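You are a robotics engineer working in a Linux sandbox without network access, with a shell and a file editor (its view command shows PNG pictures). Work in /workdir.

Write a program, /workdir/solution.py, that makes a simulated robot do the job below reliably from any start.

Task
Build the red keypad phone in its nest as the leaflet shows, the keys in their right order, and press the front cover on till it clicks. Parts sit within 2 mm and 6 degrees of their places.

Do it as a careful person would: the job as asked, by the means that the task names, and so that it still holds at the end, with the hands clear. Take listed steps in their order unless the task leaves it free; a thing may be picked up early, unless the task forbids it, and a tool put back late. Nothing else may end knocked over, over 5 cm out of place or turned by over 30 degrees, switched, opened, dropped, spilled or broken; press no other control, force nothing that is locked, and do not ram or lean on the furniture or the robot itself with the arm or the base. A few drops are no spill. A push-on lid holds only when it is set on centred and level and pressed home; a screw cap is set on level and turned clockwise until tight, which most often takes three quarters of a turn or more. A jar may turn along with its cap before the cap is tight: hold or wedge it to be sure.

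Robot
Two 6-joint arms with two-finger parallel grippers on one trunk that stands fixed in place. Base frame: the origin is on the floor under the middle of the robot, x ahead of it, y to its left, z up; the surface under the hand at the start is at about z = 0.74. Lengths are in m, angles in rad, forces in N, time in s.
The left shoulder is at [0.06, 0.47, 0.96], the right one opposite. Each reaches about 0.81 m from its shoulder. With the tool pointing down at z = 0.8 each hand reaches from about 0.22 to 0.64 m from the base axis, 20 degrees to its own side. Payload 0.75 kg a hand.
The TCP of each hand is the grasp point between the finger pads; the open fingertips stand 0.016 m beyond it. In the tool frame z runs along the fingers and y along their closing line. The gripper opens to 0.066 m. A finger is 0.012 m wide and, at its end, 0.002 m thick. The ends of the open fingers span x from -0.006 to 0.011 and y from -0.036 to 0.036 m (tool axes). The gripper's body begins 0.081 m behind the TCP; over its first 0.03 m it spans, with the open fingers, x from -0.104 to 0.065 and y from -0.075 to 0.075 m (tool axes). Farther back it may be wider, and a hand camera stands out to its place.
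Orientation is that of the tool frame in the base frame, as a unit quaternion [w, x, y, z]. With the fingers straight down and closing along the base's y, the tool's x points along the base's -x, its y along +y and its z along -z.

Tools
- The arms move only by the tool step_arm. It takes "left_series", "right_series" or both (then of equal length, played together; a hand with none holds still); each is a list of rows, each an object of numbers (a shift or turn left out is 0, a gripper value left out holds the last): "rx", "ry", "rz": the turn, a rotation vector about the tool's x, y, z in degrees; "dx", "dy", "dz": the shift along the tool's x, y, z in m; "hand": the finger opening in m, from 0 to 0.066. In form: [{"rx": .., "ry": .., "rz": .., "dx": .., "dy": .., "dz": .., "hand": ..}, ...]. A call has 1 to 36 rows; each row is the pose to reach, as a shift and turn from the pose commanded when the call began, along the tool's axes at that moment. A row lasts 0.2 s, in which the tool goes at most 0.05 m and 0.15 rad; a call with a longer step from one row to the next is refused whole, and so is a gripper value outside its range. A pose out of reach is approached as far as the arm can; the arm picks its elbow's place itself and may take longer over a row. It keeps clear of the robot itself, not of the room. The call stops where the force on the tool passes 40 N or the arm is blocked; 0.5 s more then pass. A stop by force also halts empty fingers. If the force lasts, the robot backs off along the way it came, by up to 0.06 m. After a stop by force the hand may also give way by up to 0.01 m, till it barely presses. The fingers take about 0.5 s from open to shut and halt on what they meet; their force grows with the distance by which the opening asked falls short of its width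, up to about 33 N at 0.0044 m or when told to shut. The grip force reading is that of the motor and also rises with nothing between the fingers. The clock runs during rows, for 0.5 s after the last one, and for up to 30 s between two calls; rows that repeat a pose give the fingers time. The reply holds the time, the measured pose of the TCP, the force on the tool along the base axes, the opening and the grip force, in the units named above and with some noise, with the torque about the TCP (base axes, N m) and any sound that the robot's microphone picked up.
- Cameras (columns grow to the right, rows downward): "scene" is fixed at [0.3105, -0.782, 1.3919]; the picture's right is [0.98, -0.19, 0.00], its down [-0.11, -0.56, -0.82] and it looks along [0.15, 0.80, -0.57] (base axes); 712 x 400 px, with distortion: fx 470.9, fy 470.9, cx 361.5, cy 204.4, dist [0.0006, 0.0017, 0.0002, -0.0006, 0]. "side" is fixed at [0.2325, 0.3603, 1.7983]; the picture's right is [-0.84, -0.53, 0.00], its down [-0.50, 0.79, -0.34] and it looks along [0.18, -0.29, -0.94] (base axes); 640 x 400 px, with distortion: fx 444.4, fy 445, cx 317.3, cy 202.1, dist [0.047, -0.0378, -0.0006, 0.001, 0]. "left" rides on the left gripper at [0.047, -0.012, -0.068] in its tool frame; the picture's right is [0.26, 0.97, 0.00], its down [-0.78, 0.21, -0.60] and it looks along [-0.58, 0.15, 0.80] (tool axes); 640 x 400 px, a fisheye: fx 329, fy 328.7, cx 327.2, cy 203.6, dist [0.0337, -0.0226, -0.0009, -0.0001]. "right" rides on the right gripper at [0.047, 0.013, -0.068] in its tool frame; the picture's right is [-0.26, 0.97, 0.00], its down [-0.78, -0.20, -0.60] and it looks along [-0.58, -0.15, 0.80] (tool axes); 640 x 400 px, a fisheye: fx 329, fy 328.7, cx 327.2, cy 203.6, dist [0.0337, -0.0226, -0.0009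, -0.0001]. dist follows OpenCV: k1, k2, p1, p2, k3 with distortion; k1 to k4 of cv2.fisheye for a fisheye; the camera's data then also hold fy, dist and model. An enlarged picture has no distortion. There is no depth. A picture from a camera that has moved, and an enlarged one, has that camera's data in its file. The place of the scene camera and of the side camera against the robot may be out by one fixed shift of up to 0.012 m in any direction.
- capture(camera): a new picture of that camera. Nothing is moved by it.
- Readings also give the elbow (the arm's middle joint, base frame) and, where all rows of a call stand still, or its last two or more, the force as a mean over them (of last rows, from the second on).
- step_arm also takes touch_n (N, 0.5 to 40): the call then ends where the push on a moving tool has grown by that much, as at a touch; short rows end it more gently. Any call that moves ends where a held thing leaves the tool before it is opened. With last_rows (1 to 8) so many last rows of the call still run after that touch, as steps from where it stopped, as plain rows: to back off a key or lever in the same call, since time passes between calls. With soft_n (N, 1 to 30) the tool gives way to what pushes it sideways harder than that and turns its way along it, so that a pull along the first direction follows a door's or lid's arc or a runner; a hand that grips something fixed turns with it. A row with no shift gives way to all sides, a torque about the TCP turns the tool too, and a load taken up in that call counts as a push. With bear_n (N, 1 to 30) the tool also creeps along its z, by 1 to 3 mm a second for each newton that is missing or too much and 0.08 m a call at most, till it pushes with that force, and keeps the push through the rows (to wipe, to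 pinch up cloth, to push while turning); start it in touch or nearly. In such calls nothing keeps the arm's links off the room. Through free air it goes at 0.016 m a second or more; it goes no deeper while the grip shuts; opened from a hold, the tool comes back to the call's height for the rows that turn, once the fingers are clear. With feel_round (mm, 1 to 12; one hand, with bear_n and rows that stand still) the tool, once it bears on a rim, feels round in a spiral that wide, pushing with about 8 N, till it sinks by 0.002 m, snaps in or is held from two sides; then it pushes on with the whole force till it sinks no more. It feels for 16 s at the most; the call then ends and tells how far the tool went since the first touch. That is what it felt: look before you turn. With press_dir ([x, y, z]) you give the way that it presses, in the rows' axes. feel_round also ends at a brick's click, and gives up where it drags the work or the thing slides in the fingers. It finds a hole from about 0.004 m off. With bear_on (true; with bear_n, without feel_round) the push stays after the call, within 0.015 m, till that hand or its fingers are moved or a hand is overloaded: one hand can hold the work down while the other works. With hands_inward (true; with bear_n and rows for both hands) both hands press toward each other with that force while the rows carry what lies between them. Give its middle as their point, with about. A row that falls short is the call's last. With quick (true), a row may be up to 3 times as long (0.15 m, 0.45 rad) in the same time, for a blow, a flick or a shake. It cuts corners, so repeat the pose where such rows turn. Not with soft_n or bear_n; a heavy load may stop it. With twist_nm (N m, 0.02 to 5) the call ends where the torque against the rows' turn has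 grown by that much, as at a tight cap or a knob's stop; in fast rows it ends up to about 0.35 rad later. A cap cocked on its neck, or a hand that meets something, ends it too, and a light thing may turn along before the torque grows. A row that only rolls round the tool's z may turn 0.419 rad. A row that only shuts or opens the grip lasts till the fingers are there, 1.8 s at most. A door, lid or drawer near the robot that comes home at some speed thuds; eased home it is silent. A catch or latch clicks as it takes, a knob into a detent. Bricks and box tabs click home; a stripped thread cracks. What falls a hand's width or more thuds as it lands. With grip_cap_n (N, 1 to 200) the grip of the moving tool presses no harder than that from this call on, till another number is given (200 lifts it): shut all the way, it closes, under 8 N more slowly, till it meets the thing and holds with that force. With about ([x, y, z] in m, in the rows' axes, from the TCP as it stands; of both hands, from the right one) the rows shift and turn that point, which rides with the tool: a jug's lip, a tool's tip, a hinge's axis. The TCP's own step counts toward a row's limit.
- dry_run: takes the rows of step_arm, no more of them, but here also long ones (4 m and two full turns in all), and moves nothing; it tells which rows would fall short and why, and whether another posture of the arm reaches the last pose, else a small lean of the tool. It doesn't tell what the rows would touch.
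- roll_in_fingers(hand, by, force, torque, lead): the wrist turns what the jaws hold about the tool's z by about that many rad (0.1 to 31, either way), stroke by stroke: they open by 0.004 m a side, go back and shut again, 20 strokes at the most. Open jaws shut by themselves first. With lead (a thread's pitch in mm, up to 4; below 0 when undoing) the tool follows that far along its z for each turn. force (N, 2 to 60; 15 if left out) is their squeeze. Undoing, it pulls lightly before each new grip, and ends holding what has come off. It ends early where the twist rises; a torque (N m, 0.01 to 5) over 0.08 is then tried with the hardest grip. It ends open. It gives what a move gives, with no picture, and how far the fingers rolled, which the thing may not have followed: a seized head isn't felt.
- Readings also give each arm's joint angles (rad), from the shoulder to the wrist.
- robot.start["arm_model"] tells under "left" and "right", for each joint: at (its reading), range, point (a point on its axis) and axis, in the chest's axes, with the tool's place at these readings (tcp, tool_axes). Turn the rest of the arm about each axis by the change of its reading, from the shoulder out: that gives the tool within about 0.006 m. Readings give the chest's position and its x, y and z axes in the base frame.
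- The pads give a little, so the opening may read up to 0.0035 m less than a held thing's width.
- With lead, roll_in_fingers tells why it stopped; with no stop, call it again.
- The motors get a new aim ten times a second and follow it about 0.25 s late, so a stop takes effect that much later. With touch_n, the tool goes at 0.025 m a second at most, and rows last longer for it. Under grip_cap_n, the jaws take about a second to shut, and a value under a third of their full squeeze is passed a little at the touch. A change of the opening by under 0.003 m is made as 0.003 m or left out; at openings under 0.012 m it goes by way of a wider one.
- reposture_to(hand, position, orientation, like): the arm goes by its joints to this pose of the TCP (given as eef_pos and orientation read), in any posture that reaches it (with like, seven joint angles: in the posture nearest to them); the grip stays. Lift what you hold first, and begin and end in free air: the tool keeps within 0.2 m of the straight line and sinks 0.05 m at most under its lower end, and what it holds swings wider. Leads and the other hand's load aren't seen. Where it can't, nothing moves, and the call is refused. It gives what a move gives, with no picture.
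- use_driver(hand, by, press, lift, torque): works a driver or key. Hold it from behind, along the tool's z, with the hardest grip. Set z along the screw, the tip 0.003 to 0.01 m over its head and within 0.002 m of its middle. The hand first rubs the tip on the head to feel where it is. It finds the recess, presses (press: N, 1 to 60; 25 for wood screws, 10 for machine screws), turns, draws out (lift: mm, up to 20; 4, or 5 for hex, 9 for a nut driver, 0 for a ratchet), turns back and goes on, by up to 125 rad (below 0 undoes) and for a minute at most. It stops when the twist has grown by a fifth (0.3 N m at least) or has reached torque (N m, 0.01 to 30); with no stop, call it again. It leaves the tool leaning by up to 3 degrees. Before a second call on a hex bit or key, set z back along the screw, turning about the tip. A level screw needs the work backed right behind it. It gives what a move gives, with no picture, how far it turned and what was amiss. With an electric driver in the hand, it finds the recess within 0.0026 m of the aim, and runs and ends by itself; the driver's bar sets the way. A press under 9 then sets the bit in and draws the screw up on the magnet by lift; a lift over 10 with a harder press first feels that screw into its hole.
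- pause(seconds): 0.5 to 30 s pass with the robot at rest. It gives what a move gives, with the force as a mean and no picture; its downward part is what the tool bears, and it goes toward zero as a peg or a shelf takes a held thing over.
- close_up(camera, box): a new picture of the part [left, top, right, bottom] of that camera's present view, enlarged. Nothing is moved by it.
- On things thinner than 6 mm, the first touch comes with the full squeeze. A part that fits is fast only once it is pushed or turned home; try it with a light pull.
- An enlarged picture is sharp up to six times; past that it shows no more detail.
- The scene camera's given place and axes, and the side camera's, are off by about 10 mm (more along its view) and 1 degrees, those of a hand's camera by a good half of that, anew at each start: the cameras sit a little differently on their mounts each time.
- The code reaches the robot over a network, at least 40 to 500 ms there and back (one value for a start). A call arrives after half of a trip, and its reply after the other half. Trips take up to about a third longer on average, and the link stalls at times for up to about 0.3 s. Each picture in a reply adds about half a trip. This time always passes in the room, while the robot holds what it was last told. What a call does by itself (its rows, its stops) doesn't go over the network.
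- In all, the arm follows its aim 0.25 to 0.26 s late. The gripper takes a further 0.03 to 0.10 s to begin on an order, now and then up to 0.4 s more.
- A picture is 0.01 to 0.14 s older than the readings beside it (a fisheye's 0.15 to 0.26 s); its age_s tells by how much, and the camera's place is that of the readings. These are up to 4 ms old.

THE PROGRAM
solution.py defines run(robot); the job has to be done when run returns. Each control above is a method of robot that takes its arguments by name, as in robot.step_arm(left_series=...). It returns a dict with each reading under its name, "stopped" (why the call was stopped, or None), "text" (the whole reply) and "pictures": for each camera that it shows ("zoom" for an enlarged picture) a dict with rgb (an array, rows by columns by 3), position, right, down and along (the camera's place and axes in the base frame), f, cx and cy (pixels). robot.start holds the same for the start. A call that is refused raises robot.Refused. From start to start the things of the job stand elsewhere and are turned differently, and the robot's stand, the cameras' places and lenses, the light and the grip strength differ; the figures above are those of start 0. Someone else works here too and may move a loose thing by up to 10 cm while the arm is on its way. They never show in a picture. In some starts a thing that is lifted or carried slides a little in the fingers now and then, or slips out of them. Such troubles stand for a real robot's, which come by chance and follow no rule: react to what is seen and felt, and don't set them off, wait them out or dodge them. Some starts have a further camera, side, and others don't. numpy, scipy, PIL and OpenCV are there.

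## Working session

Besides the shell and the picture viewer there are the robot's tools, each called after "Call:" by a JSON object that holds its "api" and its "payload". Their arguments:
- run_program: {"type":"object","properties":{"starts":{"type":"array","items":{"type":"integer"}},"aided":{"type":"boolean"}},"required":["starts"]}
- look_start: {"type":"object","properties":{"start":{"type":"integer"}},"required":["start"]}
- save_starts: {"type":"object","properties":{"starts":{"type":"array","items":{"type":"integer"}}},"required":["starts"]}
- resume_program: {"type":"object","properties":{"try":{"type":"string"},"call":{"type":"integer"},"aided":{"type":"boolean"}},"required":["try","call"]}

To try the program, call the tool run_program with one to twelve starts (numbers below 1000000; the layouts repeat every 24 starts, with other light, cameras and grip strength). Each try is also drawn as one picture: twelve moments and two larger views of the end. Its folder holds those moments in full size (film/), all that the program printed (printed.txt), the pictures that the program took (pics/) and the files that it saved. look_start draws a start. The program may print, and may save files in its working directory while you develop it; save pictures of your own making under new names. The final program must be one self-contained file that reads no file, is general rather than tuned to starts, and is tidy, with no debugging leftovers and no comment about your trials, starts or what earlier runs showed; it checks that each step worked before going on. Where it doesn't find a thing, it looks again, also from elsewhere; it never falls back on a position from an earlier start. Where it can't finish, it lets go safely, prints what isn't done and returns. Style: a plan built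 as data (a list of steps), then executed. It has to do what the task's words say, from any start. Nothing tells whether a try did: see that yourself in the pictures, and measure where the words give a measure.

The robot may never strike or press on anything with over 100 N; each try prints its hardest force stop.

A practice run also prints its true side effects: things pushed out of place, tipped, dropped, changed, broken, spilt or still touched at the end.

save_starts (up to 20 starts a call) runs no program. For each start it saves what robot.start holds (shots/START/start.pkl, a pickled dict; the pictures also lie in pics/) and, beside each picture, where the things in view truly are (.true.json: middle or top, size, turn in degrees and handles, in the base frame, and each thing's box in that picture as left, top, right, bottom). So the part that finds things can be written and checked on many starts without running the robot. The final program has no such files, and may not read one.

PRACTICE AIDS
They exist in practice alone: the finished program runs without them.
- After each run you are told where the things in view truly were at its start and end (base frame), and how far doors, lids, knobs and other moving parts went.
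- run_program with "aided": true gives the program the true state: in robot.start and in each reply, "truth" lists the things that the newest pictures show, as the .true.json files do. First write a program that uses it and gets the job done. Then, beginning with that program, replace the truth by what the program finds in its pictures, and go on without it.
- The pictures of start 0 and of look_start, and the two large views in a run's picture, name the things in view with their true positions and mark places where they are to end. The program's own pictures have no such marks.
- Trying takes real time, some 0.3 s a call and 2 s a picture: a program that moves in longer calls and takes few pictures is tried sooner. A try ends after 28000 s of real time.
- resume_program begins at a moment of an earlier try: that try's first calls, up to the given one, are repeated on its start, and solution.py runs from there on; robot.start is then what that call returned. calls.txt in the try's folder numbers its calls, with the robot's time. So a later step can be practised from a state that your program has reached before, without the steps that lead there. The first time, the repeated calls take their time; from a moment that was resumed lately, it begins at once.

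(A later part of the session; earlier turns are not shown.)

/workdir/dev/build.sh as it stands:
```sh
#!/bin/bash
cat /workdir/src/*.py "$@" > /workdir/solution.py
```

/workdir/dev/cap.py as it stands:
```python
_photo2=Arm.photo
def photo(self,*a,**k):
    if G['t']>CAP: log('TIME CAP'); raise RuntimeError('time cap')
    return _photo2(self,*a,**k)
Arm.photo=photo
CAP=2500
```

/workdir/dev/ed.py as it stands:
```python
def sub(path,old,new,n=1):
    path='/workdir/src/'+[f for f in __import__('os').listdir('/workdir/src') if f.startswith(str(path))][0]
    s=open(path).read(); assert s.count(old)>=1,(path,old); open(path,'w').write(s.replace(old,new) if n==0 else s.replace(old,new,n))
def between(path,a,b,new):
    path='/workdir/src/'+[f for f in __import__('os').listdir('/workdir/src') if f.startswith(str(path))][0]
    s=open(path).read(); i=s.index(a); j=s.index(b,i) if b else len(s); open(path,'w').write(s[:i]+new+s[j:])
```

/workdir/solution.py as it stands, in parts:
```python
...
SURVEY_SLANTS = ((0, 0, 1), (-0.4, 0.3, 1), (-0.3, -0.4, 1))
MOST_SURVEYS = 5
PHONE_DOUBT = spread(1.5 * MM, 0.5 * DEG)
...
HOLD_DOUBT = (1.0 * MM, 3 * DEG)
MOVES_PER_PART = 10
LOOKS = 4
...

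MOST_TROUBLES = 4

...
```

```bash
cd /workdir/dev; python - <<'E'
from ed import *
sub(7,'MOVES_PER_PART = 10','MOVES_PER_PART = 20')
sub(7,'MOST_SURVEYS = 5','MOST_SURVEYS = 8')
sub(8,'MOST_TROUBLES = 4','MOST_TROUBLES = 5')
E
sed -i 's/CAP=2500/CAP=2800/' cap.py; ./build.sh hook.py cap.py; python -c "import ast;ast.parse(open('/workdir/solution.py').read())"
```

```text
(no output)
```

Call:
{"api": "run_program", "payload": {"starts": [408,409,410,411,412,413,414,415,416,417,418,419]}}

```text
start 408: the program ran to its end; ended at 2011 s after 1167 calls; force stops 0; side effects: none; picture: runs/046_start408/film.png
truly, at the start (base frame, m): red back shell middle [0.371, 0.086, 0.746], turned 10.0 degrees; white battery middle [0.564, 0.243, 0.743], turned -117.0 degrees; ringer speaker middle [0.49, 0.282, 0.753], turned -90.0 degrees; vibration motor middle [0.49, 0.332, 0.753], turned -90.0 degrees; keypad board middle [0.591, 0.426, 0.748], turned -82.0 degrees; small display middle [0.632, -0.037, 0.753], turned -75.0 degrees; earpiece middle [0.49, 0.383, 0.753], turned -90.0 degrees; key frame middle [0.439, -0.035, 0.741], turned -70.0 degrees; call key row middle [0.611, -0.109, 0.752], turned -104.0 degrees; key row one to three middle [0.407, -0.105, 0.743], turned -115.0 degrees; key row four to six middle [0.652, -0.168, 0.743], turned -87.0 degrees; key row seven to nine middle [0.467, -0.126, 0.754], turned -92.0 degrees; star key row middle [0.493, -0.11, 0.752], turned -86.0 degrees; red front cover middle [0.631, -0.313, 0.744], turned -146.0 degrees; leaflet middle [0.792, 0.123, 0.873], turned -85.0 degrees
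truly, at the end (base frame, m): red back shell middle [0.537, 0.078, 0.756], turned -90.0 degrees; white battery middle [0.517, 0.078, 0.754], turned -90.0 degrees; ringer speaker middle [0.568, 0.088, 0.754], turned -90.0 degrees; vibration motor middle [0.569, 0.063, 0.754], turned -89.0 degrees; keypad board middle [0.534, 0.078, 0.759], turned -90.0 degrees; small display middle [0.562, 0.078, 0.76], turned -90.0 degrees; earpiece middle [0.587, 0.077, 0.76], turned -90.0 degrees; key frame middle [0.507, 0.078, 0.76], turned -90.0 degrees; call key row middle [0.533, 0.077, 0.762], turned -91.0 degrees; key row one to three middle [0.522, 0.077, 0.762], turned -91.0 degrees; key row four to six middle [0.51, 0.078, 0.762], turned -91.0 degrees; key row seven to nine middle [0.5, 0.078, 0.762], turned -90.0 degrees; star key row middle [0.489, 0.078, 0.762], turned -90.0 degrees; red front cover middle [0.535, 0.078, 0.76], turned -91.0 degrees; stubby screwdriver middle [0.33, -0.757, 0.756], turned -86.0 degrees; jaw screw middle [0.42, -0.745, 0.755], turned -90.0 degrees

start 409: the program ran to its end; ended at 1694 s after 991 calls; force stops 0; side effects: none; picture: runs/046_start409/film.png
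truly, at the start (base frame, m): red back shell middle [0.552, 0.138, 0.746], turned -89.0 degrees; white battery middle [0.663, 0.219, 0.743], turned -66.0 degrees; ringer speaker middle [0.49, 0.232, 0.753], turned -90.0 degrees; vibration motor middle [0.49, 0.282, 0.753], turned -90.0 degrees; keypad board middle [0.601, 0.345, 0.752], turned -84.0 degrees; small display middle [0.662, -0.083, 0.749], turned -66.0 degrees; earpiece middle [0.49, 0.333, 0.753], turned -90.0 degrees; key frame middle [0.522, -0.08, 0.752], turned -102.0 degrees; call key row middle [0.59, -0.11, 0.743], turned -110.0 degrees; key row one to three middle [0.397, -0.059, 0.743], turned -123.0 degrees; key row four to six middle [0.61, -0.217, 0.743], turned -67.0 degrees; key row seven to nine middle [0.443, -0.147, 0.743], turned -126.0 degrees; star key row middle [0.565, -0.197, 0.751], turned -79.0 degrees; red front cover middle [0.651, -0.357, 0.744], turned -111.0 degrees
truly, at the end (base frame, m): red back shell middle [0.537, 0.028, 0.756], turned -90.0 degrees; white battery middle [0.516, 0.028, 0.754], turned -90.0 degrees; ringer speaker middle [0.568, 0.038, 0.754], turned -90.0 degrees; keypad board middle [0.534, 0.028, 0.759], turned -90.0 degrees; small display middle [0.686, -0.044, 0.742], turned -87.0 degrees; key frame middle [0.522, -0.08, 0.752], turned -102.0 degrees; call key row middle [0.59, -0.11, 0.743], turned -110.0 degrees; key row one to three middle [0.397, -0.059, 0.743], turned -123.0 degrees; key row four to six middle [0.61, -0.217, 0.743], turned -67.0 degrees; key row seven to nine middle [0.443, -0.147, 0.743], turned -126.0 degrees; star key row middle [0.565, -0.197, 0.751], turned -79.0 degrees; red front cover middle [0.651, -0.357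, 0.744], turned -111.0 degrees; stubby screwdriver middle [0.33, -0.807, 0.756], turned -86.0 degrees
Stopped: no hand can take the display and put it down. Not done: seat the display, seat the key frame, seat the call row, seat the row 123, seat the row 456, seat the row 789, seat the row *0#, seat the front cover, press the front cover.

start 410: the program ran to its end; ended at 2264 s after 1427 calls; force stops 0; side effects: none; picture: runs/046_start410/film.png
truly, at the start (base frame, m): red back shell middle [0.353, 0.219, 0.746], turned -13.0 degrees; white battery middle [0.547, 0.154, 0.743], turned -126.0 degrees; ringer speaker middle [0.49, 0.232, 0.753], turned -90.0 degrees; vibration motor middle [0.49, 0.282, 0.753], turned -90.0 degrees; keypad board middle [0.697, 0.32, 0.747], turned -83.0 degrees; small display middle [0.627, -0.07, 0.751], turned -91.0 degrees; earpiece middle [0.491, 0.337, 0.753], turned -88.0 degrees; key frame middle [0.537, -0.108, 0.75], turned -92.0 degrees; call key row middle [0.701, -0.149, 0.743], turned -89.0 degrees; key row one to three middle [0.393, -0.069, 0.743], turned -121.0 degrees; key row four to six middle [0.557, -0.252, 0.743], turned -108.0 degrees; key row seven to nine middle [0.672, -0.1, 0.743], turned -81.0 degrees; star key row middle [0.416, -0.169, 0.743], turned -80.0 degrees; red front cover middle [0.632, -0.3, 0.744], turned 166.0 degrees
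truly, at the end (base frame, m): red back shell middle [0.537, 0.028, 0.756], turned -90.0 degrees; white battery middle [0.517, 0.028, 0.754], turned -90.0 degrees; ringer speaker middle [0.568, 0.038, 0.754], turned -90.0 degrees; keypad board middle [0.534, 0.028, 0.759], turned -90.0 degrees; small display middle [0.561, 0.028, 0.76], turned -89.0 degrees; earpiece middle [0.587, 0.028, 0.76], turned -88.0 degrees; key frame middle [0.508, 0.028, 0.76], turned -90.0 degrees; call key row middle [0.533, 0.028, 0.762], turned -90.0 degrees; key row one to three middle [0.522, 0.028, 0.762], turned -89.0 degrees; key row four to six middle [0.511, 0.028, 0.762], turned -90.0 degrees; key row seven to nine middle [0.672, -0.036, 0.743], turned -80.0 degrees; star key row middle [0.416, -0.169, 0.743], turned -80.0 degrees; red front cover middle [0.632, -0.3, 0.744], turned 166.0 degrees; stubby screwdriver middle [0.33, -0.807, 0.756], turned -86.0 degrees
Stopped: no hand can take the row 789 and put it down. Not done: seat the row 789, seat the row *0#, seat the front cover, press the front cover.

start 411: the program ran to its end; ended at 1492 s after 964 calls; force stops 0; side effects: none; picture: runs/046_start411/film.png
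truly, at the start (base frame, m): red back shell middle [0.388, 0.155, 0.746], turned 104.0 degrees; white battery middle [0.651, 0.26, 0.743], turned -79.0 degrees; ringer speaker middle [0.49, 0.232, 0.753], turned -90.0 degrees; vibration motor middle [0.49, 0.282, 0.753], turned -90.0 degrees; keypad board middle [0.662, 0.346, 0.75], turned -113.0 degrees; small display middle [0.616, -0.112, 0.749], turned -99.0 degrees; earpiece middle [0.49, 0.332, 0.753], turned -90.0 degrees; key frame middle [0.487, -0.098, 0.75], turned -70.0 degrees; call key row middle [0.581, -0.234, 0.743], turned -82.0 degrees; key row one to three middle [0.379, -0.082, 0.743], turned -121.0 degrees; key row four to six middle [0.614, -0.212, 0.743], turned -85.0 degrees; key row seven to nine middle [0.573, -0.159, 0.752], turned -85.0 degrees; star key row middle [0.44, -0.168, 0.743], turned -84.0 degrees; red front cover middle [0.713, -0.339, 0.744], turned -139.0 degrees
truly, at the end (base frame, m): red back shell middle [0.537, 0.028, 0.756], turned -90.0 degrees; white battery middle [0.517, 0.028, 0.754], turned -90.0 degrees; ringer speaker middle [0.569, 0.039, 0.754], turned -90.0 degrees; vibration motor middle [0.569, 0.013, 0.754], turned -91.0 degrees; keypad board middle [0.535, 0.028, 0.759], turned -90.0 degrees; small display middle [0.562, 0.028, 0.76], turned -90.0 degrees; earpiece middle [0.587, 0.028, 0.76], turned -90.0 degrees; key frame middle [0.508, 0.028, 0.76], turned -90.0 degrees; call key row middle [0.533, 0.027, 0.762], turned -90.0 degrees; key row one to three middle [0.522, 0.028, 0.762], turned -90.0 degrees; key row four to six middle [0.511, 0.028, 0.762], turned -90.0 degrees; key row seven to nine middle [0.5, 0.028, 0.762], turned -90.0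 degrees; star key row middle [0.489, 0.028, 0.762], turned -90.0 degrees; red front cover middle [0.535, 0.028, 0.76], turned -90.0 degrees

start 412: the program ran to its end; ended at 1728 s after 1095 calls; force stops 0; side effects: none; picture: runs/046_start412/film.png
truly, at the start (base frame, m): red back shell middle [0.597, 0.196, 0.746], turned 12.0 degrees; white battery middle [0.577, 0.325, 0.748], turned -101.0 degrees; ringer speaker middle [0.49, 0.282, 0.753], turned -90.0 degrees; vibration motor middle [0.49, 0.332, 0.753], turned -90.0 degrees; keypad board middle [0.665, 0.41, 0.749], turned -72.0 degrees; small display middle [0.609, -0.034, 0.748], turned -90.0 degrees; earpiece middle [0.49, 0.382, 0.753], turned -90.0 degrees; key frame middle [0.472, -0.02, 0.747], turned -83.0 degrees; call key row middle [0.576, -0.186, 0.743], turned -63.0 degrees; key row one to three middle [0.403, -0.035, 0.743], turned -104.0 degrees; key row four to six middle [0.682, -0.133, 0.743], turned -102.0 degrees; key row seven to nine middle [0.604, -0.11, 0.752], turned -100.0 degrees; star key row middle [0.441, -0.15, 0.743], turned -117.0 degrees; red front cover middle [0.461, -0.256, 0.744], turned 50.0 degrees
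truly, at the end (base frame, m): red back shell middle [0.537, 0.078, 0.756], turned -90.0 degrees; white battery middle [0.516, 0.078, 0.754], turned -90.0 degrees; ringer speaker middle [0.569, 0.088, 0.754], turned -90.0 degrees; vibration motor middle [0.568, 0.064, 0.754], turned -91.0 degrees; keypad board middle [0.534, 0.078, 0.759], turned -90.0 degrees; small display middle [0.561, 0.078, 0.76], turned -90.0 degrees; earpiece middle [0.587, 0.078, 0.76], turned -90.0 degrees; key frame middle [0.507, 0.078, 0.76], turned -90.0 degrees; call key row middle [0.533, 0.078, 0.762], turned -89.0 degrees; key row one to three middle [0.521, 0.078, 0.762], turned -89.0 degrees; key row four to six middle [0.51, 0.078, 0.762], turned -89.0 degrees; key row seven to nine middle [0.499, 0.077, 0.762], turned -89.0 degrees; star key row middle [0.488, 0.077, 0.762], turned -90.0 degrees; red front cover middle [0.535, 0.078, 0.76], turned -91.0 degrees; stubby screwdriver middle [0.33, -0.758, 0.756], turned -86.0 degrees; jaw screw middle [0.42, -0.745, 0.755], turned -90.0 degrees

start 413: the program ran to its end; ended at 1834 s after 1006 calls; force stops 0; side effects: none; picture: runs/046_start413/film.png
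truly, at the start (base frame, m): red back shell middle [0.287, 0.192, 0.746], turned -33.0 degrees; white battery middle [0.631, 0.298, 0.743], turned -107.0 degrees; ringer speaker middle [0.49, 0.332, 0.753], turned -90.0 degrees; keypad board middle [0.614, 0.475, 0.749], turned -123.0 degrees; small display middle [0.61, 0.023, 0.748], turned -71.0 degrees; key frame middle [0.409, 0.033, 0.741], turned -121.0 degrees; call key row middle [0.593, -0.076, 0.754], turned -90.0 degrees; key row one to three middle [0.482, -0.072, 0.754], turned -89.0 degrees; key row four to six middle [0.67, -0.09, 0.744], turned -115.0 degrees; key row seven to nine middle [0.562, -0.063, 0.753], turned -91.0 degrees; star key row middle [0.436, -0.085, 0.743], turned -104.0 degrees; red front cover middle [0.599, -0.201, 0.744], turned -38.0 degrees; jaw screw middle [0.42, -0.695, 0.755], turned -90.0 degrees; stubby screwdriver middle [0.33, -0.708, 0.756], turned -86.0 degrees; jaw screw middle [0.42, -0.731, 0.755], turned -90.0 degrees; blue holder jaw middle [0.525, -0.718, 0.748], turned 180.0 degrees
truly, at the end (base frame, m): red back shell middle [0.537, 0.128, 0.756], turned -90.0 degrees; white battery middle [0.516, 0.127, 0.754], turned -90.0 degrees; ringer speaker middle [0.569, 0.138, 0.754], turned -90.0 degrees; keypad board middle [0.535, 0.128, 0.759], turned -90.0 degrees; small display middle [0.562, 0.128, 0.76], turned -90.0 degrees; key frame middle [0.508, 0.127, 0.76], turned -91.0 degrees; call key row middle [0.532, 0.127, 0.762], turned -91.0 degrees; key row one to three middle [0.521, 0.127, 0.762], turned -90.0 degrees; key row four to six middle [0.511, 0.127, 0.762], turned -90.0 degrees; key row seven to nine middle [0.5, 0.127, 0.762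], turned -90.0 degrees; star key row middle [0.488, 0.127, 0.762], turned -91.0 degrees; red front cover middle [0.535, 0.128, 0.76], turned -89.0 degrees; stubby screwdriver middle [0.33, -0.708, 0.756], turned -86.0 degrees; jaw screw middle [0.42, -0.695, 0.755], turned -90.0 degrees; jaw screw middle [0.42, -0.731, 0.755], turned -90.0 degrees; blue holder jaw middle [0.525, -0.718, 0.748], turned 180.0 degrees

start 414: the program ran to its end; ended at 2548 s after 1297 calls; force stops 0; side effects: none; picture: runs/046_start414/film.png
truly, at the start (base frame, m): red back shell middle [0.409, 0.143, 0.746], turned -20.0 degrees; white battery middle [0.55, 0.185, 0.743], turned -120.0 degrees; ringer speaker middle [0.49, 0.232, 0.753], turned -90.0 degrees; vibration motor middle [0.49, 0.282, 0.753], turned -90.0 degrees; keypad board middle [0.594, 0.387, 0.747], turned -120.0 degrees; small display middle [0.638, -0.1, 0.753], turned -91.0 degrees; earpiece middle [0.49, 0.332, 0.753], turned -90.0 degrees; key frame middle [0.567, -0.069, 0.751], turned -91.0 degrees; call key row middle [0.614, -0.162, 0.753], turned -90.0 degrees; key row one to three middle [0.464, -0.067, 0.743], turned -120.0 degrees; key row four to six middle [0.709, -0.181, 0.743], turned -125.0 degrees; key row seven to nine middle [0.464, -0.132, 0.743], turned -125.0 degrees; star key row middle [0.409, -0.118, 0.743], turned -91.0 degrees; red front cover middle [0.629, -0.352, 0.744], turned 1.0 degrees
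truly, at the end (base frame, m): red back shell middle [0.537, 0.028, 0.756], turned -90.0 degrees; white battery middle [0.516, 0.027, 0.754], turned -90.0 degrees; ringer speaker middle [0.568, 0.038, 0.754], turned -90.0 degrees; vibration motor middle [0.568, 0.013, 0.754], turned -92.0 degrees; keypad board middle [0.534, 0.028, 0.759], turned -90.0 degrees; small display middle [0.561, 0.027, 0.76], turned -90.0 degrees; earpiece middle [0.586, 0.027, 0.76], turned -90.0 degrees; key frame middle [0.507, 0.027, 0.76], turned -90.0 degrees; call key row middle [0.532, 0.027, 0.762], turned -90.0 degrees; key row one to three middle [0.521, 0.027, 0.762], turned -90.0 degrees; key row four to six middle [0.51, 0.027, 0.762], turned -90.0 degrees; key row seven to nine middle [0.499, 0.027, 0.762], turned -90.0 degrees; star key row middle [0.488, 0.027, 0.762], turned -90.0 degrees; red front cover middle [0.535, 0.028, 0.76], turned -90.0 degrees; stubby screwdriver middle [0.33, -0.808, 0.756], turned -86.0 degrees; jaw screw middle [0.42, -0.795, 0.755], turned -90.0 degrees

start 415: the program ran to its end; ended at 1635 s after 968 calls; force stops 0; side effects: none; picture: runs/046_start415/film.png
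truly, at the start (base frame, m): red back shell middle [0.358, 0.077, 0.746], turned -57.0 degrees; white battery middle [0.566, 0.136, 0.743], turned -94.0 degrees; ringer speaker middle [0.491, 0.228, 0.753], turned -90.0 degrees; keypad board middle [0.589, 0.305, 0.749], turned -96.0 degrees; small display middle [0.629, -0.1, 0.753], turned -101.0 degrees; key frame middle [0.484, -0.086, 0.748], turned -96.0 degrees; call key row middle [0.606, -0.21, 0.745], turned -90.0 degrees; key row one to three middle [0.421, -0.113, 0.743], turned -77.0 degrees; key row four to six middle [0.684, -0.125, 0.743], turned -111.0 degrees; key row seven to nine middle [0.474, -0.212, 0.743], turned -95.0 degrees; star key row middle [0.515, -0.182, 0.754], turned -87.0 degrees; red front cover middle [0.732, -0.258, 0.744], turned 59.0 degrees; stubby screwdriver middle [0.33, -0.808, 0.756], turned -86.0 degrees; jaw screw middle [0.42, -0.831, 0.755], turned -90.0 degrees; blue holder jaw middle [0.525, -0.818, 0.748], turned 180.0 degrees
truly, at the end (base frame, m): red back shell middle [0.537, 0.028, 0.756], turned -90.0 degrees; white battery middle [0.517, 0.027, 0.754], turned -90.0 degrees; ringer speaker middle [0.569, 0.039, 0.754], turned -90.0 degrees; keypad board middle [0.535, 0.028, 0.759], turned -90.0 degrees; small display middle [0.562, 0.028, 0.76], turned -90.0 degrees; key frame middle [0.508, 0.028, 0.76], turned -90.0 degrees; call key row middle [0.533, 0.028, 0.762], turned -90.0 degrees; key row one to three middle [0.522, 0.028, 0.762], turned -90.0 degrees; key row four to six middle [0.511, 0.028, 0.762], turned -90.0 degrees; key row seven to nine middle [0.5, 0.028, 0.762], turned -89.0 degrees; star key row middle [0.489, 0.028, 0.762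], turned -90.0 degrees; red front cover middle [0.535, 0.028, 0.76], turned -90.0 degrees

start 416: the program ran to its end; ended at 1992 s after 1217 calls; force stops 0; side effects: none; picture: runs/046_start416/film.png
truly, at the start (base frame, m): red back shell middle [0.376, 0.142, 0.746], turned -131.0 degrees; white battery middle [0.661, 0.171, 0.743], turned -126.0 degrees; ringer speaker middle [0.49, 0.232, 0.753], turned -90.0 degrees; keypad board middle [0.668, 0.329, 0.749], turned -79.0 degrees; small display middle [0.631, -0.112, 0.749], turned -56.0 degrees; key frame middle [0.52, -0.085, 0.752], turned -100.0 degrees; call key row middle [0.566, -0.236, 0.743], turned -99.0 degrees; key row one to three middle [0.455, -0.067, 0.743], turned -101.0 degrees; key row four to six middle [0.608, -0.241, 0.743], turned -94.0 degrees; key row seven to nine middle [0.661, -0.182, 0.754], turned -84.0 degrees; star key row middle [0.421, -0.091, 0.743], turned -74.0 degrees; red front cover middle [0.718, -0.288, 0.744], turned 82.0 degrees
truly, at the end (base frame, m): red back shell middle [0.537, 0.028, 0.756], turned -90.0 degrees; white battery middle [0.517, 0.028, 0.754], turned -90.0 degrees; ringer speaker middle [0.569, 0.038, 0.754], turned -90.0 degrees; keypad board middle [0.535, 0.028, 0.759], turned -90.0 degrees; small display middle [0.562, 0.028, 0.76], turned -90.0 degrees; key frame middle [0.508, 0.028, 0.76], turned -90.0 degrees; call key row middle [0.532, 0.028, 0.762], turned -90.0 degrees; key row one to three middle [0.521, 0.028, 0.762], turned -90.0 degrees; key row four to six middle [0.51, 0.028, 0.762], turned -90.0 degrees; key row seven to nine middle [0.499, 0.028, 0.762], turned -90.0 degrees; star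 key row middle [0.489, 0.028, 0.762], turned -90.0 degrees; red front cover middle [0.535, 0.028, 0.76], turned -90.0 degrees; stubby screwdriver middle [0.33, -0.808, 0.756], turned -86.0 degrees

start 417: the program ran to its end; ended at 1967 s after 1153 calls; force stops 0; side effects: none; picture: runs/046_start417/film.png
truly, at the start (base frame, m): red back shell middle [0.328, 0.03, 0.746], turned 7.0 degrees; white battery middle [0.502, 0.157, 0.743], turned -89.0 degrees; ringer speaker middle [0.49, 0.232, 0.753], turned -90.0 degrees; keypad board middle [0.572, 0.385, 0.747], turned -60.0 degrees; small display middle [0.658, -0.075, 0.749], turned -111.0 degrees; earpiece middle [0.49, 0.332, 0.753], turned -90.0 degrees; key frame middle [0.42, -0.07, 0.741], turned -66.0 degrees; call key row middle [0.599, -0.143, 0.743], turned -83.0 degrees; key row one to three middle [0.38, -0.174, 0.743], turned -104.0 degrees; key row four to six middle [0.68, -0.195, 0.743], turned -97.0 degrees; key row seven to nine middle [0.634, -0.198, 0.751], turned -97.0 degrees; star key row middle [0.554, -0.157, 0.751], turned -88.0 degrees; red front cover middle [0.699, -0.296, 0.744], turned -61.0 degrees; stubby screwdriver middle [0.33, -0.808, 0.756], turned -86.0 degrees; jaw screw middle [0.42, -0.795, 0.755], turned -90.0 degrees; jaw screw middle [0.42, -0.831, 0.755], turned -90.0 degrees
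truly, at the end (base frame, m): red back shell middle [0.537, 0.028, 0.756], turned -90.0 degrees; white battery middle [0.516, 0.027, 0.754], turned -90.0 degrees; ringer speaker middle [0.568, 0.038, 0.754], turned -90.0 degrees; keypad board middle [0.534, 0.027, 0.759], turned -90.0 degrees; small display middle [0.561, 0.027, 0.76], turned -90.0 degrees; earpiece middle [0.586, 0.027, 0.76], turned -90.0 degrees; key frame middle [0.507, 0.027, 0.76], turned -90.0 degrees; call key row middle [0.532, 0.027, 0.762], turned -90.0 degrees; key row one to three middle [0.521, 0.027, 0.762], turned -90.0 degrees; key row four to six middle [0.51, 0.027, 0.762], turned -90.0 degrees; key row seven to nine middle [0.499, 0.027, 0.762], turned -90.0 degrees; star key row middle [0.488, 0.027, 0.762], turned -90.0 degrees; red front cover middle [0.535, 0.028, 0.76], turned -89.0 degrees; stubby screwdriver middle [0.33, -0.808, 0.756], turned -86.0 degrees; jaw screw middle [0.42, -0.795, 0.755], turned -90.0 degrees; jaw screw middle [0.42, -0.831, 0.755], turned -90.0 degrees

start 418: the program ran to its end; ended at 444 s after 281 calls; force stops 4, the hardest at 49 N; side effects: none; picture: runs/046_start418/film.png
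truly, at the start (base frame, m): red back shell middle [0.403, 0.154, 0.746], turned -47.0 degrees; white battery middle [0.624, 0.134, 0.743], turned -87.0 degrees; ringer speaker middle [0.49, 0.232, 0.753], turned -90.0 degrees; vibration motor middle [0.49, 0.282, 0.753], turned -90.0 degrees; keypad board middle [0.625, 0.304, 0.749], turned -99.0 degrees; small display middle [0.607, -0.081, 0.748], turned -75.0 degrees; earpiece middle [0.489, 0.351, 0.744], turned 90.0 degrees; key frame middle [0.417, -0.071, 0.741], turned -113.0 degrees; call key row middle [0.602, -0.161, 0.752], turned -90.0 degrees; key row one to three middle [0.383, -0.166, 0.743], turned -87.0 degrees; key row four to six middle [0.668, -0.123, 0.743], turned -88.0 degrees; key row seven to nine middle [0.481, -0.154, 0.75], turned -93.0 degrees; star key row middle [0.445, -0.184, 0.743], turned -70.0 degrees; red front cover middle [0.658, -0.274, 0.744], turned -72.0 degrees
truly, at the end (base frame, m): red back shell middle [0.537, 0.028, 0.756], turned -90.0 degrees; white battery middle [0.624, 0.134, 0.743], turned -87.0 degrees; ringer speaker middle [0.569, 0.038, 0.754], turned -91.0 degrees; vibration motor middle [0.569, 0.013, 0.754], turned -88.0 degrees; keypad board middle [0.625, 0.304, 0.749], turned -99.0 degrees; small display middle [0.607, -0.081, 0.748], turned -75.0 degrees; earpiece middle [0.489, 0.351, 0.744], turned 90.0 degrees; key frame middle [0.417, -0.071, 0.741], turned -113.0 degrees; call key row middle [0.602, -0.161, 0.752], turned -90.0 degrees; key row one to three middle [0.383, -0.166, 0.743], turned -87.0 degrees; key row four to six middle [0.668, -0.123, 0.743], turned -88.0 degrees; key row seven to nine middle [0.481, -0.154, 0.75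], turned -93.0 degrees; star key row middle [0.445, -0.184, 0.743], turned -70.0 degrees; red front cover middle [0.658, -0.274, 0.744], turned -72.0 degrees; stubby screwdriver middle [0.33, -0.808, 0.756], turned -86.0 degrees
Stopped: the left arm stopped: stopped in row 3 (left hand): the force on the tool passed its limit at 49 N (the readings are from after the stop); the commanded pose is now the measured one. Not done: seat the battery, seat the board, seat the earpiece, seat the display, seat the key frame, seat the call row, seat the row 123, seat the row 456, seat the row 789, seat the row *0#, seat the front cover, press the front cover.

start 419: the program ran to its end; ended at 1553 s after 982 calls; force stops 0; side effects: none; picture: runs/046_start419/film.png
truly, at the start (base frame, m): red back shell middle [0.575, 0.204, 0.746], turned -87.0 degrees; white battery middle [0.623, 0.28, 0.749], turned -91.0 degrees; ringer speaker middle [0.49, 0.282, 0.753], turned -90.0 degrees; vibration motor middle [0.49, 0.332, 0.753], turned -90.0 degrees; keypad board middle [0.583, 0.359, 0.75], turned -79.0 degrees; small display middle [0.619, -0.039, 0.751], turned -81.0 degrees; earpiece middle [0.49, 0.383, 0.753], turned -90.0 degrees; key frame middle [0.491, -0.031, 0.75], turned -106.0 degrees; call key row middle [0.6, -0.181, 0.743], turned -88.0 degrees; key row one to three middle [0.384, -0.094, 0.743], turned -113.0 degrees; key row four to six middle [0.554, -0.197, 0.743], turned -107.0 degrees; key row seven to nine middle [0.606, -0.106, 0.751], turned -89.0 degrees; star key row middle [0.426, -0.066, 0.743], turned -85.0 degrees; red front cover middle [0.52, -0.321, 0.744], turned -115.0 degrees; leaflet middle [0.769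, 0.057, 0.873], turned -91.0 degrees
truly, at the end (base frame, m): red back shell middle [0.537, 0.078, 0.756], turned -90.0 degrees; white battery middle [0.516, 0.078, 0.754], turned -90.0 degrees; ringer speaker middle [0.569, 0.088, 0.754], turned -90.0 degrees; vibration motor middle [0.568, 0.063, 0.754], turned -93.0 degrees; keypad board middle [0.534, 0.078, 0.759], turned -90.0 degrees; small display middle [0.561, 0.078, 0.76], turned -90.0 degrees; earpiece middle [0.587, 0.078, 0.76], turned -90.0 degrees; key frame middle [0.507, 0.078, 0.76], turned -90.0 degrees; call key row middle [0.532, 0.078, 0.762], turned -90.0 degrees; key row one to three middle [0.521, 0.078, 0.762], turned -90.0 degrees; key row four to six middle [0.51, 0.078, 0.762], turned -90.0 degrees; key row seven to nine middle [0.499, 0.078, 0.762], turned -90.0 degrees; star key row middle [0.488, 0.078, 0.762], turned -90.0 degrees; red front cover middle [0.535, 0.078, 0.76], turned -90.0 degrees; stubby screwdriver middle [0.33, -0.757, 0.756], turned -86.0 degrees; jaw screw middle [0.42, -0.745, 0.755], turned -90.0 degrees
```

```bash
cd /workdir/dev; tail -22 ../runs/046_start418/log.txt | cut -c1-220; tail -12 ../runs/046_start418/calls.log | cut -c1-220
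```

```text
 250  402.8   phone pic 63 (-0.13 -0.29 0.21|-0.4 -0.1 0.0) 0.77 0.73 part off (0.60 0.32 11.29|0.5 -0.2 0.1) h0.88  
 252  404.9   settle n 1 miss [ 0.6  0.7 -1.1  0.1  0.  -0. ]
 256  407.9   settle n 4 miss [-0.4  0.3  0.5  0.2  0.1  0.2]
 258  409.0   phone pic 64 (-0.39 -0.62 0.19|0.2 -0.0 0.2) 0.66 0.70 part off (0.70 1.04 3.81|-0.5 -0.3 -0.3) h0.80  
 262  412.5   settle n 4 miss [-0.   0.2 -0.4  0.1 -0.2 -0.1]
 263  413.6   grip 24.3 -> 24.1 F 0.0
 271  426.8  inspect speaker True pic 66 [573.9 37.4 753.6|y-91.6 t0.7] 0.76 off (-0.31 0.02 0.27|-0.4 0.6 -1.4) ps 0.65 0.72 cpu 1.4 None
 271  426.8  SEATED speaker
 271  426.8 ===== 3 battery (resume at call 271)
 272  433.2    !! step_arm stopped in row 23 (left hand): the arm was blocked (hand on something outside); the commanded pose is now the measured one {'stopped in row 23 (left hand)': 'the arm was blocked (hand on someth
 272  433.2   TROUBLE in inspect Stopped the left arm stopped: stopped in row 23 (left hand): the arm was blocked (hand on something outside); the commanded pose is now the measured one pic 66
 273  434.7    !! step_arm stopped in row 5 (left hand): the arm was blocked; the commanded pose is now the measured one {'stopped in row 5 (left hand)': 'the arm was blocked; the commanded pose is now the measured one'}
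 273  434.7   TROUBLE in inspect Stopped the left arm stopped: stopped in row 5 (left hand): the arm was blocked; the commanded pose is now the measured one pic 66
 274  436.1    !! step_arm stopped in row 4 (left hand): the force on the tool passed its limit at 40 N (the readings are from after the stop); the commanded pose is now the measured one {'stopped in row 4 (left hand)': 
 274  436.1   TROUBLE in inspect Stopped the left arm stopped: stopped in row 4 (left hand): the force on the tool passed its limit at 40 N (the readings are from after the stop); the commanded pose is now the measured o
 275  437.6    !! step_arm stopped in row 5 (left hand): the force on the tool passed its limit at 40 N (the readings are from after the stop); the commanded pose is now the measured one {'stopped in row 5 (left hand)': 
 275  437.6   TROUBLE in inspect Stopped the left arm stopped: stopped in row 5 (left hand): the force on the tool passed its limit at 40 N (the readings are from after the stop); the commanded pose is now the measured o
 276  438.8    !! step_arm stopped in row 3 (left hand): the force on the tool passed its limit at 48 N (the readings are from after the stop); the commanded pose is now the measured one {'stopped in row 3 (left hand)': 
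 276  438.8   TROUBLE in inspect Stopped the left arm stopped: stopped in row 3 (left hand): the force on the tool passed its limit at 48 N (the readings are from after the stop); the commanded pose is now the measured o
 277  440.3    !! step_arm stopped in row 3 (left hand): the force on the tool passed its limit at 49 N (the readings are from after the stop); the commanded pose is now the measured one {'stopped in row 3 (left hand)': 
 277  440.3   TROUBLE in inspect Stopped the left arm stopped: stopped in row 3 (left hand): the force on the tool passed its limit at 49 N (the readings are from after the stop); the commanded pose is now the measured o
 281  444.3 END cpu 68
 264  414.8 l follow   n3 aim [-48.73, 59.19, 50.0, 41.27, 47.22, 105.57] r-a [-0.03, 3.2, 0.26, 0.0, 0.29, -0.52] tip [577.0, 35.6, 770.3] F [10.9, -12.7, -5.0]
 265  416.4 l follow   n5 aim [-48.76, 56.1, 50.83, 39.42, 49.76, 107.75] r-a [0.04, 3.26, 0.22, -0.16, -0.25, 0.05] tip [575.3, 37.1, 795.2] F [7.4, -8.1, -5.2]
 266  418.0 l go       n5 aim [-38.02, 50.43, 51.97, -4.76, 53.48, 147.37] r-a [-0.22, 3.17, 0.26, 0.45, -0.24, -0.29] tip [563.7, 57.0, 810.8] F [8.9, -7.1, -4.5]
 269  425.8 l go       n30 aim [-41.97, 55.94, 44.08, -3.0, 59.63, -93.68] r-a [0.2, 0.22, 0.96, -0.08, -0.2, 0.37] tip [537.0, 22.7, 818.5] F [-10.2, 9.0, 1.0]
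 272  433.2 l go       n25 aim [43.91, 17.08, 119.56, -12.5, 61.92, 58.65] r-a [-24.72, 7.32, -12.13, 0.15, -0.56, -24.04] tip [410.0, 551.8, 801.0] F [-6.2, -2.7, 2.4]
 273  434.7 l go       n5 aim [43.91, 17.08, 119.56, -12.34, 61.92, 58.65] r-a [-22.67, 4.28, -5.74, -0.48, -0.67, -9.03] tip [373.0, 550.8, 800.1] F [-6.6, -2.8, 0.8]
 274  436.1 l go       n4 aim [43.91, 17.08, 119.56, -12.2, 61.92, 58.65] r-a [-21.03, 2.93, -2.49, -1.42, -0.58, -1.15] tip [353.3, 550.2, 799.3] F [-4.5, -1.8, 0.1]
 275  437.6 l go       n5 aim [43.64, 18.89, 118.79, -12.5, 61.45, 58.65] r-a [-19.18, -3.7, -0.05, -0.98, 5.02, 2.29] tip [335.4, 549.9, 825.9] F [-1.0, -0.7, 2.1]
 276  438.8 l go       n3 aim [43.91, 18.89, 119.56, -12.2, 61.45, 58.3] r-a [-19.32, -3.51, -0.4, -2.12, 3.64, 2.95] tip [337.8, 549.1, 822.5] F [-1.7, 0.0, -1.0]
 277  440.3 l go       n3 aim [43.91, 18.89, 119.28, -12.2, 61.45, 58.3] r-a [-18.92, -3.41, 0.14, -3.07, 3.2, 4.47] tip [338.4, 548.4, 821.2] F [-0.6, -3.8, 0.6]
 278  441.1 r go       n1 aim [-13.55, -31.41, 128.44, -1.23, 74.98, 85.5] r-a [-0.15, -0.4, 0.9, 0.0, 0.15, -0.1] tip [273.8, -520.4, 994.0] F [-5.7, -0.5, -2.4]
 280  443.6 l go       n6 aim [14.61, -32.87, 129.35, -0.82, 75.76, 62.77] r-a [0.36, 1.18, 0.58, -0.29, -0.63, 0.26] tip [271.1, 528.0, 991.0] F [6.2, 2.8, 2.3]
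```

```bash
cd /workdir/dev; for s in 409 410; do n=$(grep -n ===== ../runs/046_start$s/log.txt | tail -1 | cut -d: -f1); tail -n +$n ../runs/046_start$s/log.txt | cut -c1-170 | head -32; echo; done; grep -c TROUBLE ../runs/046*/log.txt
```

```text
 437  718.4 ===== 6 display (resume at call 437)
 445  736.0  inspect display False pic 94 [665.4 -80.1 749.3|y-65.4 t23.1] 0.89  cpu 3.2 None
 454  748.2  look_round display 1
 460  756.6  inspect display True pic 99 [689.5 -41.3 743.9|y-86.2 t0.4] 0.81  cpu 1.5 None
 460  756.6  plan none>drag c99 w0 o0 lean0 tip[0 0 0] cpu 2.3
 536  872.9 survey pic 123 cpu 16 missing []
 536  872.9   TROUBLE in move Trouble no hand can take the display and put it down pic 123
 542  892.8  inspect display True pic 125 [689.4 -41.3 743.8|y-86.2 t0.4] 0.82  cpu 1.7 None
 542  892.8  plan none>drag c99 w0 o0 lean0 tip[0 0 0] cpu 2.5
 627 1016.9 survey pic 152 cpu 16 missing []
 627 1016.9   TROUBLE in move Trouble no hand can take the display and put it down pic 152
 633 1039.7  inspect display True pic 154 [689.4 -41.5 744.1|y-86.2 t0.4] 0.82  cpu 1.6 None
 633 1039.7  plan none>drag c99 w0 o0 lean0 tip[0 0 0] cpu 2.3
 716 1188.1 survey pic 180 cpu 15 missing []
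 716 1188.1   TROUBLE in move Trouble no hand can take the display and put it down pic 180
 723 1213.8  inspect display True pic 182 [689.6 -41.2 743.8|y-86.2 t0.5] 0.82  cpu 1.6 None
 723 1213.8  plan none>drag c99 w0 o0 lean0 tip[0 0 0] cpu 2.5
 808 1346.0 survey pic 209 cpu 16 missing []
 808 1346.0   TROUBLE in move Trouble no hand can take the display and put it down pic 209
 814 1366.5  inspect display True pic 211 [689.6 -41.6 744.0|y-86.2 t0.4] 0.83  cpu 1.5 None
 814 1366.5  plan none>drag c99 w0 o0 lean0 tip[0 0 0] cpu 2.4
 896 1491.5 survey pic 237 cpu 16 missing []
 896 1491.5   TROUBLE in move Trouble no hand can take the display and put it down pic 237
 903 1517.8  inspect display True pic 239 [689.6 -41.3 743.9|y-86.3 t0.4] 0.82  cpu 1.5 None
 903 1517.8  plan none>drag c99 w0 o0 lean0 tip[0 0 0] cpu 2.1
 987 1675.9 survey pic 265 cpu 14 missing []
 987 1675.9   TROUBLE in move Trouble no hand can take the display and put it down pic 265
 991 1694.1 END cpu 192

 885 1396.1 ===== 11 row 789 (resume at call 885)
 893 1414.4  inspect row 789 False pic 171 [669.4 -94.5 738.8|y-80.5 t0.3] 0.96  cpu 20.0 None
 902 1442.4  look_round row 789 1
 908 1455.0  inspect row 789 True pic 176 [669.0 -30.8 739.5|y-78.8 t0.8] 0.75  cpu 3.4 None
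 908 1455.0  plan none>drag c99 w0 o0 lean0 tip[0 0 0] cpu 4.7
 987 1566.6 survey pic 201 cpu 9 missing []
 987 1566.6   TROUBLE in move Trouble no hand can take the row 789 and put it down pic 201
 993 1581.0  inspect row 789 True pic 203 [669.2 -30.9 739.4|y-78.7 t1.1] 0.74  cpu 2.6 None
 993 1581.0  plan none>drag c99 w0 o0 lean0 tip[0 0 0] cpu 3.9
1081 1703.8 survey pic 231 cpu 10 missing []
1081 1703.8   TROUBLE in move Trouble no hand can take the row 789 and put it down pic 231
1088 1723.8  inspect row 789 True pic 233 [669.4 -30.9 739.7|y-78.7 t1.0] 0.75  cpu 3.1 None
1088 1723.8  plan none>drag c99 w0 o0 lean0 tip[0 0 0] cpu 4.5
1167 1854.6 survey pic 258 cpu 9 missing []
1167 1854.6   TROUBLE in move Trouble no hand can take the row 789 and put it down pic 258
1173 1868.7  inspect row 789 True pic 260 [669.4 -30.8 739.4|y-78.8 t0.9] 0.73  cpu 2.6 None
1173 1868.7  plan none>drag c99 w0 o0 lean0 tip[0 0 0] cpu 3.8
1252 1974.4 survey pic 285 cpu 9 missing []
1252 1974.4   TROUBLE in move Trouble no hand can take the row 789 and put it down pic 285
1258 1988.8  inspect row 789 True pic 287 [669.2 -30.7 739.4|y-78.8 t1.1] 0.76  cpu 2.9 None
1258 1988.8  plan none>drag c99 w0 o0 lean0 tip[0 0 0] cpu 3.9
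1340 2099.2 survey pic 313 cpu 9 missing []
1340 2099.2   TROUBLE in move Trouble no hand can take the row 789 and put it down pic 313
1347 2118.3  inspect row 789 True pic 315 [669.2 -30.8 739.2|y-78.8 t1.0] 0.75  cpu 3.0 None
1347 2118.3  plan none>drag c99 w0 o0 lean0 tip[0 0 0] cpu 4.0
1423 2252.0 survey pic 339 cpu 9 missing []
1423 2252.0   TROUBLE in move Trouble no hand can take the row 789 and put it down pic 339
1427 2263.9 END cpu 315

../runs/046_start408/log.txt:6
../runs/046_start409/log.txt:6
../runs/046_start410/log.txt:10
../runs/046_start411/log.txt:1
../runs/046_start412/log.txt:1
../runs/046_start413/log.txt:0
../runs/046_start414/log.txt:1
../runs/046_start415/log.txt:2
../runs/046_start416/log.txt:0
../runs/046_start417/log.txt:2
../runs/046_start418/log.txt:6
../runs/046_start419/log.txt:0
```

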